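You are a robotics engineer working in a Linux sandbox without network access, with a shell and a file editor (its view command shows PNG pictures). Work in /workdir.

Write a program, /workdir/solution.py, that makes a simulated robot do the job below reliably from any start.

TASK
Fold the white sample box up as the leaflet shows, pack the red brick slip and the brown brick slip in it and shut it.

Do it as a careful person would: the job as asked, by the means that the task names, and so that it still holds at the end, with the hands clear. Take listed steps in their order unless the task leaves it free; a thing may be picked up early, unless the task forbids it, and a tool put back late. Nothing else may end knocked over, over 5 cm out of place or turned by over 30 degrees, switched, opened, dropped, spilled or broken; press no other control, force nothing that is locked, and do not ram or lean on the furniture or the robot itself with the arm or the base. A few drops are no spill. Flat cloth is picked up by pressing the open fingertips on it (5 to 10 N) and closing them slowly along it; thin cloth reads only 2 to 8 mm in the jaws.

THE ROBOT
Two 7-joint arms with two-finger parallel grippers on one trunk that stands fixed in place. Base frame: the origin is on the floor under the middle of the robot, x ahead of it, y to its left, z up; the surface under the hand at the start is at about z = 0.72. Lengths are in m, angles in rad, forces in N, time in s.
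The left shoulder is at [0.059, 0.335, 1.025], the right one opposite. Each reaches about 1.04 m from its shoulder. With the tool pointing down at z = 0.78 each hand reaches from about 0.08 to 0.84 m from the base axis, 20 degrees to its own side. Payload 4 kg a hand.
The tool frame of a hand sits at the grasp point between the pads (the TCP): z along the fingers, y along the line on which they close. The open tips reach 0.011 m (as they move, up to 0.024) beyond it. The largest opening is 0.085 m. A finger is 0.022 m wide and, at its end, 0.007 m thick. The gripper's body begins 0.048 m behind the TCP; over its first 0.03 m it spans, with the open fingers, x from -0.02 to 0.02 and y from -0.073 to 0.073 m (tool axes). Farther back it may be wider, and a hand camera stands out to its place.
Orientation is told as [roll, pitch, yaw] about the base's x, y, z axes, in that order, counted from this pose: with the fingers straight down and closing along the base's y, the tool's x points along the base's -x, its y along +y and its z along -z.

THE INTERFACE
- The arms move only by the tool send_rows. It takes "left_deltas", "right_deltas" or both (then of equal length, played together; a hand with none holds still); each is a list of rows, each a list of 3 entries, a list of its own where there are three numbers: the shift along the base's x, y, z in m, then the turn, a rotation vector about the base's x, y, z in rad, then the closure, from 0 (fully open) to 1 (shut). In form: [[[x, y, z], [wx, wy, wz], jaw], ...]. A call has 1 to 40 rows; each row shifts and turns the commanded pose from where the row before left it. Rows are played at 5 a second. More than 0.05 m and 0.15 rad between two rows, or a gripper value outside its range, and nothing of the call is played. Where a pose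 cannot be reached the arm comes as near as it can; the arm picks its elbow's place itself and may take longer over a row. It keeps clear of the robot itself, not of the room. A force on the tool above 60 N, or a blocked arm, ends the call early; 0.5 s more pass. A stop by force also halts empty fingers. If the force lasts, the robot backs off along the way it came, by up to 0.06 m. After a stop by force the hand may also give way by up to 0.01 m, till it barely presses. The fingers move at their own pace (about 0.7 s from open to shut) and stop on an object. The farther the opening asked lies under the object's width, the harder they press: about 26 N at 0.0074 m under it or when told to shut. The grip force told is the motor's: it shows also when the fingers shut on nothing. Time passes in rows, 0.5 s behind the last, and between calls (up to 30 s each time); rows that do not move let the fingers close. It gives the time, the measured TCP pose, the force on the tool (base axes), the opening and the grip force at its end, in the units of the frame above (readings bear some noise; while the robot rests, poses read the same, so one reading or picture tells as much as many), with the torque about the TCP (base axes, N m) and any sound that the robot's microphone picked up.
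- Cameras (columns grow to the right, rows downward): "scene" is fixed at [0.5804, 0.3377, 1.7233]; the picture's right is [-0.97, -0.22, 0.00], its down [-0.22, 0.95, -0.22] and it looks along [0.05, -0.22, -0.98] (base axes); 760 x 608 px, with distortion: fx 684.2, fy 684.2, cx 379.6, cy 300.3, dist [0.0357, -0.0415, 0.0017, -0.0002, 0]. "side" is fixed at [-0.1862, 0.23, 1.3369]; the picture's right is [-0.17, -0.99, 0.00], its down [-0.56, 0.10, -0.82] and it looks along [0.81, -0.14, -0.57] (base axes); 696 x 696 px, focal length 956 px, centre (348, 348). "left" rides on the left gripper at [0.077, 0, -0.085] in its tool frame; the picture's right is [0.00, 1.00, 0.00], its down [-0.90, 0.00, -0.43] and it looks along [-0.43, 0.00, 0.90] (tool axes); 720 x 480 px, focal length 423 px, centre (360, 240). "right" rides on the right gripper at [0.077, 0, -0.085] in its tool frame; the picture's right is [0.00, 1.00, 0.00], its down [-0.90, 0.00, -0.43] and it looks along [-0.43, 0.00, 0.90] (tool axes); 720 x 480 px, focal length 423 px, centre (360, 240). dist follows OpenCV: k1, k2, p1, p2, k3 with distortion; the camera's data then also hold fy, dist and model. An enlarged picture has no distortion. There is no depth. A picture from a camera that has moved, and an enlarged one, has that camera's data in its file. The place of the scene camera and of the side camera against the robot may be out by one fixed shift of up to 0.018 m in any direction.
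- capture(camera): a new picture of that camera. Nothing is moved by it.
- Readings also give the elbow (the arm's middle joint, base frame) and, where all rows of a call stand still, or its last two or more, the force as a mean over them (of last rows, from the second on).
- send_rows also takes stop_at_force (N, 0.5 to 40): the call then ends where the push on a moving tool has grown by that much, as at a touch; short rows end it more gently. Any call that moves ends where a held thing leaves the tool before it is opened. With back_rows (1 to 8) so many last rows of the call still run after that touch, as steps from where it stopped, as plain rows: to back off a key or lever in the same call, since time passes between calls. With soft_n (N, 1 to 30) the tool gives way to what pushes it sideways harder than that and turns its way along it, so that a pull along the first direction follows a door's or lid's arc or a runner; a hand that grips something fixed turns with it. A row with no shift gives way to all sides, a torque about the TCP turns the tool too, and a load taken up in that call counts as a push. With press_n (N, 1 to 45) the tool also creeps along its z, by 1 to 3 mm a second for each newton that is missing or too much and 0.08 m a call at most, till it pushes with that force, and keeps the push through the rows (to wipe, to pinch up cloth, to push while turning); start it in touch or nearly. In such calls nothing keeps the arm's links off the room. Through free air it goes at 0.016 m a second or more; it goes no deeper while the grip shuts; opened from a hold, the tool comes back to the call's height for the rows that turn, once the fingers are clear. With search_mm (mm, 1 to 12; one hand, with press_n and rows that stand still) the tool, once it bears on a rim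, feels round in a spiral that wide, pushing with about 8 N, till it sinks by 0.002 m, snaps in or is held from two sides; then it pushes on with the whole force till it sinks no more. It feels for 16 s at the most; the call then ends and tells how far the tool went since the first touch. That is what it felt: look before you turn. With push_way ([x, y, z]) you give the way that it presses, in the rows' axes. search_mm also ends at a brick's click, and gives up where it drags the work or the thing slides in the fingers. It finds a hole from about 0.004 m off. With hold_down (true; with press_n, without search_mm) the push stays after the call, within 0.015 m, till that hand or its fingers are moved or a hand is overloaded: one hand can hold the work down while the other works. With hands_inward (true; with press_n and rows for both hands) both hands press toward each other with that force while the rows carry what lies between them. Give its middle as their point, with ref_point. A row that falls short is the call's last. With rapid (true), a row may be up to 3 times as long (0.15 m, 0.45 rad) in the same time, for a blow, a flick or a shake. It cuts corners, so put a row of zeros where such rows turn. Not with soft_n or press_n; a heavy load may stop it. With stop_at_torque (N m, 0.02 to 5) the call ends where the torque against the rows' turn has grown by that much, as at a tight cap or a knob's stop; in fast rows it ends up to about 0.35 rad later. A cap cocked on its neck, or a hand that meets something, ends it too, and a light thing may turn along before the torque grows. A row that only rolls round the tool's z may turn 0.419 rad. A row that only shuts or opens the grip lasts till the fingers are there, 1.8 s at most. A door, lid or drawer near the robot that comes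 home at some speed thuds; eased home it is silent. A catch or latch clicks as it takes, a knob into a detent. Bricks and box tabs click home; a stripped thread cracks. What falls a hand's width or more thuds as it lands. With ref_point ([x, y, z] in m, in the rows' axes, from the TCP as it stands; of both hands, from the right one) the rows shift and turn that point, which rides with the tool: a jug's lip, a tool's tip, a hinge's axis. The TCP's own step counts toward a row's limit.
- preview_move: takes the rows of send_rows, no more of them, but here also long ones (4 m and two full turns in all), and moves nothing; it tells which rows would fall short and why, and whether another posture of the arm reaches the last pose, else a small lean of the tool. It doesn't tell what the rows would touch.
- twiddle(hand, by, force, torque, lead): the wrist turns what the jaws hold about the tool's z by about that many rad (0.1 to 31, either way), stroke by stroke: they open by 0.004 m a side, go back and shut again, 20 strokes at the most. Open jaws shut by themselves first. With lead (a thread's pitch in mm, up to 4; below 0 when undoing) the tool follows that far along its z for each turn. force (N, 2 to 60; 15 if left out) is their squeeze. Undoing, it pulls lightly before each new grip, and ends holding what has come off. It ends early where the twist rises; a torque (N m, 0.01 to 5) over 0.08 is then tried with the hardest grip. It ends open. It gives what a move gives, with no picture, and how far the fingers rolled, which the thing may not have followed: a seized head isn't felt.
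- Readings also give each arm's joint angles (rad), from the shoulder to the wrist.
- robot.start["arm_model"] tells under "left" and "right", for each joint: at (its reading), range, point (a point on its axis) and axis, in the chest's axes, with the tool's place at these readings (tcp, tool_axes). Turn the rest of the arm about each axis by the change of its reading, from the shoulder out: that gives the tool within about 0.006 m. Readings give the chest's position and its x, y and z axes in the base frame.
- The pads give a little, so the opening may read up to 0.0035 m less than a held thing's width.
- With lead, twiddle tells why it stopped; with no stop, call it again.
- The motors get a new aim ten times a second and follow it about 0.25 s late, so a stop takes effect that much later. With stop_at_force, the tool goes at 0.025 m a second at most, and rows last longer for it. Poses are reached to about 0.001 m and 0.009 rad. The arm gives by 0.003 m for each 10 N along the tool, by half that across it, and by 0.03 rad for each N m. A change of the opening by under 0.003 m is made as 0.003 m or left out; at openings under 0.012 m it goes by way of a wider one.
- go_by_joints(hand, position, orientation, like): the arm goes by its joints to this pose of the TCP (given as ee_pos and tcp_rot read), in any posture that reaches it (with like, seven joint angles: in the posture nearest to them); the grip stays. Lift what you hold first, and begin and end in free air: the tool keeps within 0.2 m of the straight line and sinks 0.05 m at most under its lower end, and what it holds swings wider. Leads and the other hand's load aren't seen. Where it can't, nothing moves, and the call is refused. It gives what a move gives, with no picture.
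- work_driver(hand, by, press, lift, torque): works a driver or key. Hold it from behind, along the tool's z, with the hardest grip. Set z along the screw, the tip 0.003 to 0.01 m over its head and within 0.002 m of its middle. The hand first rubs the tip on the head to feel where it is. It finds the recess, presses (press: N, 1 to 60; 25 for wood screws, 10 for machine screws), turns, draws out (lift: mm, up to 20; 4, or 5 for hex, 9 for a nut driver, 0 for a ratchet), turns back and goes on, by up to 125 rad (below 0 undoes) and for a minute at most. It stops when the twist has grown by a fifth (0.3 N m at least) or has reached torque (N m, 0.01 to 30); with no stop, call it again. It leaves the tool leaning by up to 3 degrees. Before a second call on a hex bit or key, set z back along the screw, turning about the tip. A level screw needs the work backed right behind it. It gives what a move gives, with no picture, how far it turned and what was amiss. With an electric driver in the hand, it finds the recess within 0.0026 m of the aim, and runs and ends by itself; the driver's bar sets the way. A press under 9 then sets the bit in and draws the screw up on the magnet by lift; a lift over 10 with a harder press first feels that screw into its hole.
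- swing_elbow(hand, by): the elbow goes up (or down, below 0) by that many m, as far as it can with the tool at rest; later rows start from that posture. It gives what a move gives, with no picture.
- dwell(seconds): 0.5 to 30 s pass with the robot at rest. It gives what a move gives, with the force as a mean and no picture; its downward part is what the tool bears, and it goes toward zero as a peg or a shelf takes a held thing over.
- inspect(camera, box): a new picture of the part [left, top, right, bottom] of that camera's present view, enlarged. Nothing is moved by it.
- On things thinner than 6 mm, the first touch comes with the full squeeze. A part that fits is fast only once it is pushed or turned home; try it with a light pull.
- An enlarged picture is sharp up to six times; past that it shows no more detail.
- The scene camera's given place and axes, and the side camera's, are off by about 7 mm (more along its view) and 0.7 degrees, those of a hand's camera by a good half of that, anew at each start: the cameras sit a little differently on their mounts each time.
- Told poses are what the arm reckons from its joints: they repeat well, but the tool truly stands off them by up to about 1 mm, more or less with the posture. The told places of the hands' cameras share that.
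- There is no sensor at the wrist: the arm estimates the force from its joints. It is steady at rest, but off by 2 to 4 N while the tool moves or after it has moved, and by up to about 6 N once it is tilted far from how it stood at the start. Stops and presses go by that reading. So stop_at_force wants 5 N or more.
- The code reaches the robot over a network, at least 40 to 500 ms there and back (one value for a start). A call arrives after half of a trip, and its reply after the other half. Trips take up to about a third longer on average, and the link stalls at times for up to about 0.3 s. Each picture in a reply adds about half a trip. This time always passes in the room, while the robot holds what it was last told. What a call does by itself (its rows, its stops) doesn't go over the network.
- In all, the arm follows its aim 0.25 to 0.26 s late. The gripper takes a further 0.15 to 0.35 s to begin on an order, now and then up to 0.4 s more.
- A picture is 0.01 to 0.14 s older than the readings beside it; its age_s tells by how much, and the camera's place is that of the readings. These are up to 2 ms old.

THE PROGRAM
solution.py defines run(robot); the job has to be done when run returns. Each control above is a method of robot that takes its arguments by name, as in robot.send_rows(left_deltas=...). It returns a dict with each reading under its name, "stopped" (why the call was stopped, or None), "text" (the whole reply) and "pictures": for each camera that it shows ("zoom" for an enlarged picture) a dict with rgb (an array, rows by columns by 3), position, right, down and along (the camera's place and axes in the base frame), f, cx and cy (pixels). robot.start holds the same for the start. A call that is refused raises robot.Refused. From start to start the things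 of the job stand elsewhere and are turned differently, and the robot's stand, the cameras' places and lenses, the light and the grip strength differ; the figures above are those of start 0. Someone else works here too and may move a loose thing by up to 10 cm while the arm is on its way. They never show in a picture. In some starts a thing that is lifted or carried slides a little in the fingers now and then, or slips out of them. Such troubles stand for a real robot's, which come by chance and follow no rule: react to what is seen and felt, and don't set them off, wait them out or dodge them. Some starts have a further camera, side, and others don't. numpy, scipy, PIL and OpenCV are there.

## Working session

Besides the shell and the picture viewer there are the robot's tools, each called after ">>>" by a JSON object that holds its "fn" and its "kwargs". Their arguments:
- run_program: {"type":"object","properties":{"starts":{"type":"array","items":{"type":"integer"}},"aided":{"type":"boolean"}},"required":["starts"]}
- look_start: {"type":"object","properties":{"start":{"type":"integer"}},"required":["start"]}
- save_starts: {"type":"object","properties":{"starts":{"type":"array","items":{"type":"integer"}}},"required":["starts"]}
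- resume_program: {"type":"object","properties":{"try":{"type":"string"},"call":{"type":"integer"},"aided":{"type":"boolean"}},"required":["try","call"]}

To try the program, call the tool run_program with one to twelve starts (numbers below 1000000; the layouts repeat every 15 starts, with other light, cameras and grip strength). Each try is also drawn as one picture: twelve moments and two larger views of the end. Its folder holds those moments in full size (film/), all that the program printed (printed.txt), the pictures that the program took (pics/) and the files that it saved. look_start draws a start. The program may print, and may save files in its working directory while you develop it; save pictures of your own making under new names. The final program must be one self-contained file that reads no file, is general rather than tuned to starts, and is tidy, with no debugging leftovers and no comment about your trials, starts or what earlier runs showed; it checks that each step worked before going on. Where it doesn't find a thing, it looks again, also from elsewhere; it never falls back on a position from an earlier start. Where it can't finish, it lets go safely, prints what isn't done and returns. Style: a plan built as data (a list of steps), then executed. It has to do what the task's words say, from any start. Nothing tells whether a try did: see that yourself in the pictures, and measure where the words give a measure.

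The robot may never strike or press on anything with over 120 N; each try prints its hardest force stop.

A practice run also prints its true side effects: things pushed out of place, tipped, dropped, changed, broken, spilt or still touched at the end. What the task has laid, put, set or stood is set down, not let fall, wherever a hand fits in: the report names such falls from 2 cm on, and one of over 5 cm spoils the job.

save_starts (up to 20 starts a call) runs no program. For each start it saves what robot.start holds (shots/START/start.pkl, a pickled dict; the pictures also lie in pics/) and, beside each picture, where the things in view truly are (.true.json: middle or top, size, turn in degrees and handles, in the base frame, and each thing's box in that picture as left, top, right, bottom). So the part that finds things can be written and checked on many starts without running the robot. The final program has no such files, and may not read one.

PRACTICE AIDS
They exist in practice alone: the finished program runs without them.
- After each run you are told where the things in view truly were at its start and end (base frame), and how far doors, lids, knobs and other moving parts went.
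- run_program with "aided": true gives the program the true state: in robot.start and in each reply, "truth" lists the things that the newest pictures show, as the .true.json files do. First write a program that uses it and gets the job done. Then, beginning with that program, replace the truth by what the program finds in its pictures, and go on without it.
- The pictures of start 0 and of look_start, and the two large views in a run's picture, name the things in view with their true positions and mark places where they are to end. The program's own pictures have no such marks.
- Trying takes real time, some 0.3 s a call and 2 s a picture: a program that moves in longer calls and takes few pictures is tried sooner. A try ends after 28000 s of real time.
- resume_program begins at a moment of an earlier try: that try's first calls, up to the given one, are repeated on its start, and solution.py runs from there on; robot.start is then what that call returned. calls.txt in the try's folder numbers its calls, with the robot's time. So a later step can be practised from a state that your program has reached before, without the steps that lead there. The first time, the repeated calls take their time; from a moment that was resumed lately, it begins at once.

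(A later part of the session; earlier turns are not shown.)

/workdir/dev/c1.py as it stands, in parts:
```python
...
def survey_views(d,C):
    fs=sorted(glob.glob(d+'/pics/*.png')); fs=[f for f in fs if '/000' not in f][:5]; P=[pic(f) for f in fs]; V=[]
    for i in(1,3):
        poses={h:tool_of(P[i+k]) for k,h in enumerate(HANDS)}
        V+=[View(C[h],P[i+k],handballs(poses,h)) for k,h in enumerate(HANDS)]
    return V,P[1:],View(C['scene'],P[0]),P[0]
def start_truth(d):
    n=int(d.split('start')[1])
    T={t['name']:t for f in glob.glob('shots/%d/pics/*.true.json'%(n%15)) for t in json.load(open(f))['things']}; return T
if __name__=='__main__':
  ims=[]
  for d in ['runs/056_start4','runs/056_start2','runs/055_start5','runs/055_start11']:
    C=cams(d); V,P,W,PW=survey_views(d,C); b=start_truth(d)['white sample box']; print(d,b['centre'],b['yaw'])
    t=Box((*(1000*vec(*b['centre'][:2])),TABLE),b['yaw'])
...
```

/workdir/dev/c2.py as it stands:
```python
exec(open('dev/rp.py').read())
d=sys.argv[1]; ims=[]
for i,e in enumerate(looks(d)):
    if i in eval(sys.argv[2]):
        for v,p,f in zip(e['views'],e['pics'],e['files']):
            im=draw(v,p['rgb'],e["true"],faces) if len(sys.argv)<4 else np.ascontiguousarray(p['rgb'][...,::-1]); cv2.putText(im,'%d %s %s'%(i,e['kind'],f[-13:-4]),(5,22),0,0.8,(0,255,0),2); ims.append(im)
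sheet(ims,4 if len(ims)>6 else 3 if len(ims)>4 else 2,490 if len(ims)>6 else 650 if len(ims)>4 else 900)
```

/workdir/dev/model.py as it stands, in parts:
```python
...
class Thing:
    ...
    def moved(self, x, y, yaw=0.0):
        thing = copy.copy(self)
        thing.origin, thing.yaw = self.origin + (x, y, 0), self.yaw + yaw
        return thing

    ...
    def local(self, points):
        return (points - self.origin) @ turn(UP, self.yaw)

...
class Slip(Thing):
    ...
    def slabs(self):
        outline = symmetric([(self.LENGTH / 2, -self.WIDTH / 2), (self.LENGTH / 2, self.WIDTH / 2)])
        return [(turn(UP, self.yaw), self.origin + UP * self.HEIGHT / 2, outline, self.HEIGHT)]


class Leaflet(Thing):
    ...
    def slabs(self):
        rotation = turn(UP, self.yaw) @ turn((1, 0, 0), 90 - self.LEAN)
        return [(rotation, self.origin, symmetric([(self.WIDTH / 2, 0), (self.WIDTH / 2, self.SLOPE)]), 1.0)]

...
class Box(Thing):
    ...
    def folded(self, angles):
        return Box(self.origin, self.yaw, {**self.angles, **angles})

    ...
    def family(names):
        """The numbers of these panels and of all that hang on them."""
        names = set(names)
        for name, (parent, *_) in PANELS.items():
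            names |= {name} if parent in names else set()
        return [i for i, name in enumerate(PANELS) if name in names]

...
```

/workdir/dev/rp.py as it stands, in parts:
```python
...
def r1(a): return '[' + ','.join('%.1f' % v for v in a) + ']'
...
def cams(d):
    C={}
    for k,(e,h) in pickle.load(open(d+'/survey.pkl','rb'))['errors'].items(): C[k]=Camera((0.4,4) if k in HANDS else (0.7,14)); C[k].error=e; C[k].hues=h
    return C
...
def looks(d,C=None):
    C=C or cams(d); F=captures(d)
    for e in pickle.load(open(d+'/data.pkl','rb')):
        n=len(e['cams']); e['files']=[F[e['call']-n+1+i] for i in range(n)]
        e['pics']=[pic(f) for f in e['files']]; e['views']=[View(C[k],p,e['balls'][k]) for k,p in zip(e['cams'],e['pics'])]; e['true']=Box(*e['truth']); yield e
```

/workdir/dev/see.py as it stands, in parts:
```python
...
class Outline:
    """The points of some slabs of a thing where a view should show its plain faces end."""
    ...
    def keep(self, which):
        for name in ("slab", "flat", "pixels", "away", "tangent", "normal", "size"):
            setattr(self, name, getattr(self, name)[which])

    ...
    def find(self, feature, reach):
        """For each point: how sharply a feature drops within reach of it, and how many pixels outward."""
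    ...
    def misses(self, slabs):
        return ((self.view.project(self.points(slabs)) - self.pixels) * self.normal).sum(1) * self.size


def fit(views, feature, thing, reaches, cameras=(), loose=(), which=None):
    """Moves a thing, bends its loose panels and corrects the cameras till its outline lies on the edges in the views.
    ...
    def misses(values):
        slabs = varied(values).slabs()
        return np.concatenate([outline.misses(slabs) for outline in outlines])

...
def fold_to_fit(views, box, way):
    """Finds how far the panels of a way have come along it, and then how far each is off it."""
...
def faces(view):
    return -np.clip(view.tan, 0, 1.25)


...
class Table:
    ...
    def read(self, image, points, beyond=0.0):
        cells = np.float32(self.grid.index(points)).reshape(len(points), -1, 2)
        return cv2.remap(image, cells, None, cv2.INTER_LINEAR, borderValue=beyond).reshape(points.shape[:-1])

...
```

View /workdir/v/a.png

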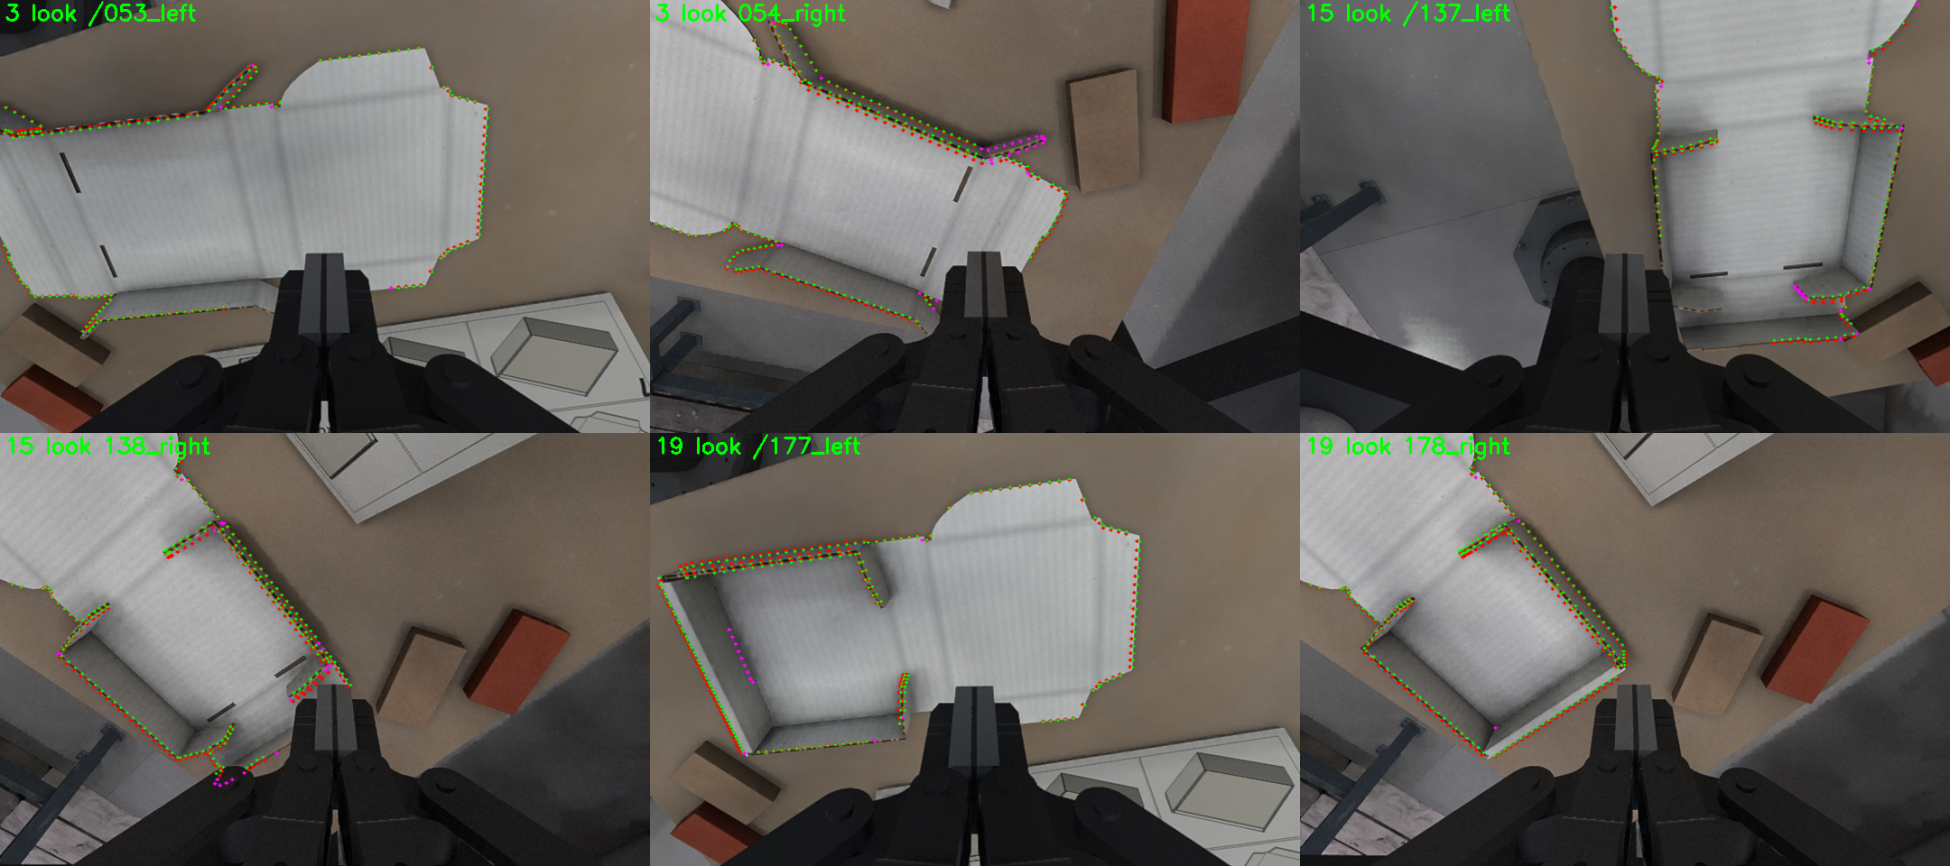

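```bash
cd /workdir; cp dev/eyes.py dev/eyes_056.bak; cat >> dev/see.py <<'E'


def locate(views, box, way):
    """Fits the box to the views by the panels that have not been worked on; gives nothing where that fails."""
    rest = [i for i in range(len(PANELS)) if i not in box.family(way)]
    box, good, bad = fit(views, faces, box, (12, 6, 3), which=rest)
    return box if good > max(1.6 * bad, 40) else None


def measure(views, box, way):
    box = fold_to_fit(views, box, way) if way else box
    return fit(views, faces, box, (5, 3, 3), loose=[name for name, angle in box.angles.items() if abs(angle) > 3])[0]
E
cat > dev/c4.py <<'E'
exec(open('dev/rp.py').read())
def short(k): return ''.join(w[0] for w in k.split()) if k != 'lid' else 'lid'
FRONT={"front wall": (0,0,21,51,89), "wall top": (0,6,6,33,78), "inner wall": (0,75,75,75,101)}
def way_of(p):
    if isinstance(p,dict): return p
    if not p: return {}
    if 'front wall' in p: return FRONT
    n=p[0]
    if n.endswith('side'): s=n.split()[0]; return {n:(0,50,110),s+' front ear':(0,-15,-60),s+' back ear':(0,-15,-60)}
    if 'ear' in n: return {n:(-70,120)}
for d in sys.argv[1:]:
    prev=None
    for i,e in enumerate(looks(d)):
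        t=e['true']
        if e['kind']=='verify':
            b,g,bad=fit(e['views'],faces,t,(8,4)); print(i,'  verify',r1(t.local(b.origin)[:2]),'%.1f'%(b.yaw-t.yaw),g,bad,end=' | moved:')
            for s in ((8,0),(0,8),(30,0),(0,-30),(60,60)): m=t.moved(*t.way(*s)[:2]); b,g,bad=fit(e['views'],faces,m,(8,4)); print(' %.0f,%d,%d'%(np.linalg.norm(b.origin-m.origin),g,bad),end='')
            print(); continue
        way=way_of(e['panels']); b0=Box(*e['belief']); t0=time.time()
        if prev: b0=b0.folded({k:v for k,v in prev.angles.items() if k not in e['panels']})
        b=locate(e['views'],b0,way)
        if b is None: print(i,'not located',fit(e['views'],faces,b0,(12,6,3))[1:]); b=t
        b=prev=measure(e['views'],b,way)
        print(i,r1(t.local(b.origin)[:2]),'%.1f'%(b.yaw-t.yaw),fit(e['views'],faces,b,(3,))[1:],*['%s%d%+d'%(short(k),round(v),round(b.angles[k]-v)) for k,v in t.angles.items() if abs(v)>3 or abs(b.angles[k])>3],'%.1fs'%(time.time()-t0))
E
OMP_NUM_THREADS=1 python3 dev/c4.py runs/056_start4 runs/056_start2
```

```text
0   verify [-0.1,2.1] 0.1 113 59 | moved: 8,114,58 6,115,57 6,15,149 7,55,127 2,4,134
1 [0.8,1.7] 0.3 (np.int64(289), np.int64(15)) ls82+1 lfe-37+0 lbe-37+0 0.8s
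2   verify [1.5,0.7] -0.1 149 99 | moved: 2,137,125 7,145,105 5,37,258 4,52,194 20,8,307
3 [0.9,1.6] 0.1 (np.int64(328), np.int64(31)) rs86-2 ls82+1 rfe-39+2 lfe-37+0 rbe-39-1 lbe-37+0 0.8s
4   verify [1.4,0.5] -0.1 151 109 | moved: 1,133,141 7,156,107 3,42,279 11,43,214 25,5,353
5 [1.4,2.3] 0.3 (np.int64(347), np.int64(30)) rs81-1 ls82+1 rfe-39+2 lfe-37+0 rbe82+1 lbe-37+0 0.3s
6   verify [1.9,1.0] -0.0 166 142 | moved: 2,195,163 7,164,138 6,42,309 2,49,236 105,6,214
7 [1.1,2.4] 0.3 (np.int64(343), np.int64(24)) rs81-1 ls82+1 rfe80+2 lfe-37+0 rbe82+1 lbe-37+0 0.3s
8   verify [-0.6,2.0] 0.2 90 188 | moved: 7,121,145 3,132,128 2,9,194 5,60,174 3,14,104
9 [0.7,2.1] 0.3 (np.int64(366), np.int64(16)) rs81+0 ls80+2 rfe80+2 lfe80+1 rbe82+1 lbe-37+0 0.3s
10   verify [0.3,2.5] 0.6 106 84 | moved: 7,110,73 5,108,79 2,7,164 3,45,178 9,2,114
11 [1.1,1.6] 0.5 (np.int64(356), np.int64(26)) rs81-1 ls81+3 rfe80+2 lfe80+0 rbe82+0 lbe-26+0 0.4s
12   verify [0.8,1.8] 0.5 166 75 | moved: 7,165,75 6,165,75 9,37,179 3,78,213 8,4,139
13 [1.6,1.7] 0.5 (np.int64(355), np.int64(27)) rs81-1 ls77+1 rfe80+2 lfe80+0 rbe82+1 lbe83+1 0.3s
14   verify [1.3,0.1] 0.2 127 69 | moved: 7,127,73 8,123,58 29,118,61 7,37,176 0,0,155
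15 [0.7,2.0] 0.7 (np.int64(308), np.int64(46)) rs81-1 ls77+4 rfe80+2 lfe80+0 rbe82+0 lbe83+0 fw21-2 wt6+3 iw75+0 1.0s
16   verify [2.0,4.9] 1.3 226 104 | moved: 8,226,102 4,221,103 19,76,209 5,87,251 3,18,145
17 not located (np.int64(192), np.int64(184))
17 [1.4,2.0] 1.0 (np.int64(363), np.int64(40)) rs86-1 ls83+1 rfe84+0 lfe81-1 rbe82+1 lbe83+0 fw51+2 wt33+2 iw76-3 1.2s
18   verify [2.5,1.1] 1.1 234 104 | moved: 6,235,106 7,237,98 10,78,272 5,98,233 2,9,232
19 [1.2,2.0] 0.5 (np.int64(332), np.int64(38)) rs88-1 ls88-9 rfe90-6 lfe90-10 rbe82+1 lbe83+1 fw89+0 wt80+3 iw99+32 1.1s
20 [1.1,1.9] 0.5 (np.int64(299), np.int64(79)) rs88-1 ls88-10 rfe90-6 lfe90-9 rbe82+1 lbe83+0 fw89+0 wt80+4 iw99+34 0.2s
21 [1.0,1.9] 0.5 (np.int64(297), np.int64(80)) rs88-1 ls88-10 rfe90-6 lfe90-9 rbe82+1 lbe83+0 fw89+0 wt80+3 iw99+34 0.2s
22 [2.6,0.7] 0.9 (np.int64(259), np.int64(99)) rs88-2 ls88-1 rfe90-6 lfe90-9 rbe82+1 lbe83-2 fw89+2 wt80+4 iw99+34 0.3s
23 [2.5,1.3] 1.1 (np.int64(250), np.int64(135)) rs88-3 ls88+3 rfe90-9 lfe90-10 rbe82+2 lbe83-1 fw89+1 wt80+4 iw99+34 0.3s
24 [2.5,1.7] 1.1 (np.int64(253), np.int64(122)) rs88-3 ls88+2 rfe90-10 lfe90-10 rbe82+2 lbe83-1 fw89+0 wt80+5 iw99+34 0.3s
0   verify [-2.3,-0.0] 0.2 147 10 | moved: 10,140,25 8,145,12 2,26,143 22,77,95 30,11,159
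1 [-1.3,1.1] 0.2 (np.int64(287), np.int64(33)) ls83+0 lfe-37-2 lbe-37-1 0.8s
2   verify [-1.4,1.1] -0.1 171 56 | moved: 9,175,60 7,168,58 3,28,259 9,87,162 21,18,247
3 [-2.3,0.8] 0.1 (np.int64(349), np.int64(30)) rs85-1 ls83+0 rfe-38+1 lfe-37-1 rbe-38-2 lbe-37-1 0.8s
4 [-2.3,0.7] 0.1 (np.int64(366), np.int64(18)) rs85+0 ls83+0 rfe-38+1 lfe-37-1 rbe-38-2 lbe-37+0 0.3s
5 [-2.2,0.1] 0.1 (np.int64(339), np.int64(21)) rs85+0 ls83+1 rfe-38+0 lfe-37-1 rbe-38+0 lbe-37+1 0.3s
6 [-2.2,0.1] 0.1 (np.int64(335), np.int64(19)) rs85+0 ls83+1 rfe-38-1 lfe-37-2 rbe-38+0 lbe-37+1 0.3s
7 [-2.1,-0.4] 0.2 (np.int64(328), np.int64(24)) rs85+0 ls83+1 rfe-38+0 lfe-37-2 rbe-38+1 lbe-37+0 0.3s
```

```bash
cd /workdir; cat > dev/c5.py <<'E'
exec(open('dev/c1.py').read().split("if __name__")[0])
for d in sys.argv[1:]:
    C=cams(d); L=[e for e in looks(d,C)][:17]; V,P,W,PW=survey_views(d,C); b=start_truth(d)['white sample box']
    L=[dict(kind='survey',views=V,true=Box((*(1000*vec(*b['centre'][:2])),TABLE),b['yaw']))]+L
    cs=[C[h] for h in HANDS]; print(d,[c.error for c in cs])
    for e in L: e['box']=fit(e['views'],faces,e['true'],(6,3))[0]
    # groups: a look and the following verify share one pose
    G=[]
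    for e in L:
        if e['kind']=='verify': e['g']=len(G)-1
        else: e['g']=len(G); G.append(e['box'])
    x=np.r_[cs[0].error,cs[1].error,np.zeros(3*len(G))]
    for it in range(3):
        O=[]
        for e in L:
            for v in e['views']:
                o=Outline(v,G[e['g']].moved(*x[12+3*e['g']:15+3*e['g']])); dr,off=o.find(faces(v),3); o.pixels+=o.normal*off[:,None]; o.keep(dr>0.27); O.append((o,e['g']))
        def f(x):
            cs[0].error,cs[1].error=x[:6].copy(),x[6:12].copy(); S=[g.moved(*x[12+3*i:15+3*i]).slabs() for i,g in enumerate(G)]
            return np.concatenate([o.misses(S[g]) for o,g in O]+[x[:12]/np.tile(cs[0].doubt,2)/2])
        x=least_squares(f,x,loss='cauchy',f_scale=.6,max_nfev=8).x; r=f(x)
    print(' all:',x[:6],x[6:12],'mad %.2f'%np.median(abs(r)))
    for e in L:
        t=e['true']; print('  ',e['kind'][0],end=' ')
        for vs in [e['views']]+[[v] for v in e['views']]:
            b,g,bad=fit(vs,faces,t,(6,3)); print(r1((b.origin-t.origin)[:2]),'%.1f'%(b.yaw-t.yaw),g,bad,end=' | ')
        print()
E
OMP_NUM_THREADS=1 python3 dev/c5.py runs/056_start4 runs/056_start2;  python3 dev/c2.py runs/056_start4 "(4,8,16)"
```

```text
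runs/056_start4 [array([-0.07,  0.12, -0.03,  0.06,  4.03,  9.67]), array([ 0.91, -0.37,  0.97, -6.64, -4.48, -5.18])]
 all: [ 0.21  0.25 -0.2   0.7   2.54  9.34] [-0.14 -0.02  0.58 -3.98  3.85 -6.71] mad 0.29
   s [1.0,0.4] 0.0 434 90 | [0.9,0.6] 0.1 125 5 | [2.1,-1.3] -0.2 108 16 | [1.8,1.6] -0.3 107 9 | [0.9,0.1] 0.1 123 30 | 
   v [0.5,1.4] 0.2 146 28 | [0.4,1.2] 0.0 78 5 | [0.6,2.0] 0.6 67 25 | 
   l [1.4,0.4] 0.1 291 20 | [1.5,0.7] 0.1 154 10 | [1.0,0.0] 0.0 132 15 | 
   v [1.5,0.0] -0.2 213 33 | [3.0,0.5] -0.3 109 12 | [0.5,-0.1] -0.0 109 16 | 
   l [1.3,0.3] -0.1 342 22 | [1.3,0.4] -0.1 162 7 | [1.2,0.2] -0.1 180 16 | 
   v [2.2,0.5] -0.4 235 30 | [2.7,0.7] -0.4 121 17 | [0.6,-0.2] -0.2 118 8 | 
   l [1.9,0.5] 0.0 354 26 | [2.0,0.6] -0.0 177 10 | [1.7,0.4] 0.1 178 15 | 
   v [2.1,0.2] -0.1 254 48 | [2.9,0.5] -0.2 158 28 | [1.1,-0.2] -0.2 103 14 | 
   l [1.8,0.8] 0.0 365 28 | [2.1,0.9] 0.0 170 11 | [1.6,0.8] 0.0 195 16 | 
   v [1.6,1.1] 0.2 245 21 | [1.0,0.8] 0.1 88 3 | [1.8,1.1] 0.1 158 18 | 
   l [1.3,0.9] -0.0 386 15 | [1.4,0.9] -0.0 176 4 | [1.2,1.0] -0.0 208 13 | 
   v [1.1,0.7] 0.0 185 5 | [1.1,0.8] 0.1 81 1 | [1.2,0.6] -0.1 105 3 | 
   l [1.1,0.0] 0.2 341 22 | [0.9,0.4] 0.2 168 7 | [1.2,-0.4] 0.2 171 17 | 
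   v [0.9,0.3] 0.2 226 12 | [0.7,0.7] 0.2 124 7 | [1.0,0.2] 0.2 103 6 | 
   l [1.6,-0.4] 0.2 359 21 | [1.7,0.1] 0.2 182 10 | [1.5,-0.9] 0.2 178 10 | 
   v [0.8,-0.7] 0.2 173 3 | [0.4,-1.1] 0.2 52 3 | [0.9,-0.5] 0.2 120 2 | 
   l [1.4,0.5] 0.5 321 30 | [1.2,1.0] 0.4 139 11 | [1.5,0.2] 0.5 182 19 | 
   v [2.5,2.3] 0.5 268 66 | [2.6,2.5] 0.5 212 17 | [0.5,0.4] 0.4 100 2 | 
runs/056_start2 [array([ 0.09,  0.13, -0.51,  2.66, -5.03,  5.43]), array([-0.08,  0.05, -0.1 ,  1.52,  5.58,  1.79])]
 all: [-0.21  0.07 -0.35  2.4  -2.96  4.85] [-0.06 -0.21  0.02 -1.03  4.66  2.02] mad 0.23
   s [-0.4,0.7] 0.4 503 46 | [-0.2,0.9] 0.4 155 10 | [-1.3,0.1] 0.5 141 9 | [-0.0,1.0] 0.4 111 8 | [-0.2,0.9] 0.3 103 13 | 
   v [-0.4,0.9] 0.4 147 12 | [-0.3,1.1] 0.5 87 2 | [-1.3,0.4] 0.3 62 7 | 
   l [0.7,1.1] 0.3 308 14 | [1.4,1.3] 0.4 177 14 | [-0.3,0.9] 0.2 125 6 | 
   v [0.2,0.3] 0.1 187 45 | [-0.3,1.3] 0.0 72 14 | [0.7,-0.2] 0.0 121 26 | 
   l [0.2,1.8] 0.2 366 13 | [0.6,2.1] 0.3 199 3 | [-0.1,1.4] 0.2 171 9 | 
   l [0.3,1.8] 0.2 367 16 | [0.7,2.0] 0.3 198 5 | [-0.1,1.6] 0.2 170 11 | 
   l [0.1,1.7] 0.3 342 22 | [0.2,1.9] 0.3 173 8 | [-0.0,1.5] 0.2 171 11 | 
   l [0.2,1.8] 0.3 337 18 | [0.4,1.8] 0.3 168 6 | [0.1,1.7] 0.2 167 13 | 
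   l [-0.0,1.7] 0.2 300 19 | [0.3,1.8] 0.2 132 6 | [-0.1,1.7] 0.2 168 13 | 
```

View /workdir/v/a.png

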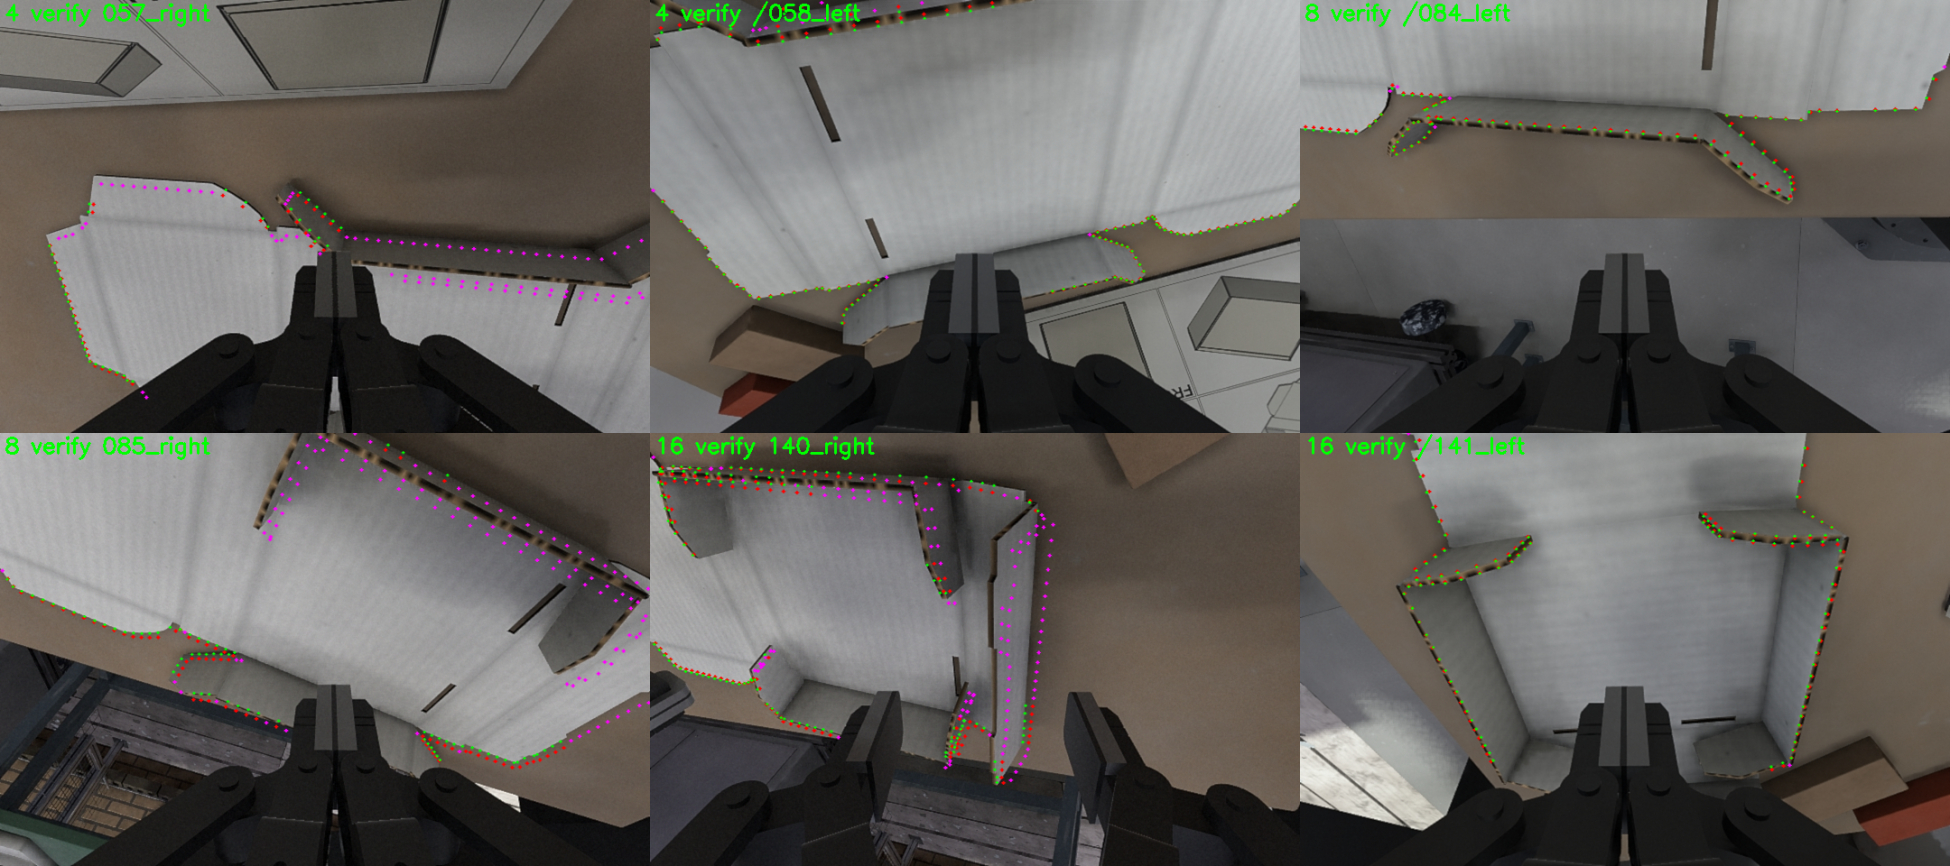

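```bash
cd /workdir; sed -n '/call 131/,/pack the red/p' runs/056_start4/log.txt | cut -c1-150; grep -h "roll_front" runs/04[5-7]_start0/log.txt runs/04[5-7]_start0/printed.txt 2>/dev/null | head -24 | cut -c1-150
```

```text
== roll the front over the ears and lock it (call 131)
  share right [30,-71,17] [7,-10,-53] hold [-60,-69,48] [-13,17,97] room 37
  share right [30,-71,17] [7,-10,-53] hold [-15,25,6] [0,12,120] room 36
 #132 t=277 travel:793 l[-15,25,95] F[0,-1,-1] w0 r[30,-114,95] F[-1,-4,0] w58 room 76
 #135 t=279 approach:892 l[-15,25,18] F[2,1,-2] w0 r[30,-114,58] F[0,-2,0] w58 
 #136 t=281 take_hold:930 l[-16,25,4] F[5,1,33] w0 r[30,-114,60] F[1,-3,-0] w58 
 #137 t=285 roll_front:1136 l[-15,25,4] F[5,1,34] w0 r[32,-52,55] F[2,-15,-2] w60 
 #138 t=289 roll_front:1138 l[-16,26,4] F[5,2,32] w0 r[29,-66,22] F[2,-3,4] w28 
 #139 t=291 release:937 l[-15,26,17] F[2,0,-1] w0 r[29,-67,21] F[2,-3,3] w28 
 #140 t=295 roll_front:1140 l[-15,25,17] F[2,0,-1] w0 r[27,-79,8] F[-1,-5,16] w9 
 #141 t=297 travel:793 l[-60,-71,55] F[1,-1,0] w0 r[27,-69,8] F[-1,-5,15] w9 room 24
 #142 t=299 roll_front:1149 l[-60,-65,43] F[4,-1,18] w0 r[27,-70,8] F[-3,2,31] w9 
 #143 t=300 roll_front:1149 l[-61,-64,42] F[7,-3,23] w0 r[27,-69,6] F[-3,3,28] w9 
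  [144] heard: click, click
 #144 t=302 roll_front:1149 l[-61,-64,41] F[8,-4,28] w0 r[27,-70,6] F[-3,4,26] w9 
 #145 t=304 roll_front:1154 l[-59,-70,92] F[1,0,-1] w0 r[27,-69,51] F[1,-2,-2] w26 
 #146 t=307 travel:793 l[-58,151,210] F[2,-2,0] w0 r[130,-15,210] F[-1,-2,-0] w0 room 33
   share 0.76
LOOK t=307 box[530,50,-53] err[1.7,2.1] 0.6 ls=88 rfe=90 lfe=90 fw=89 wt=80 iw=99 red[219,-173] e7 brown[140,-137] e4
== pack the red slip (call 148)
```

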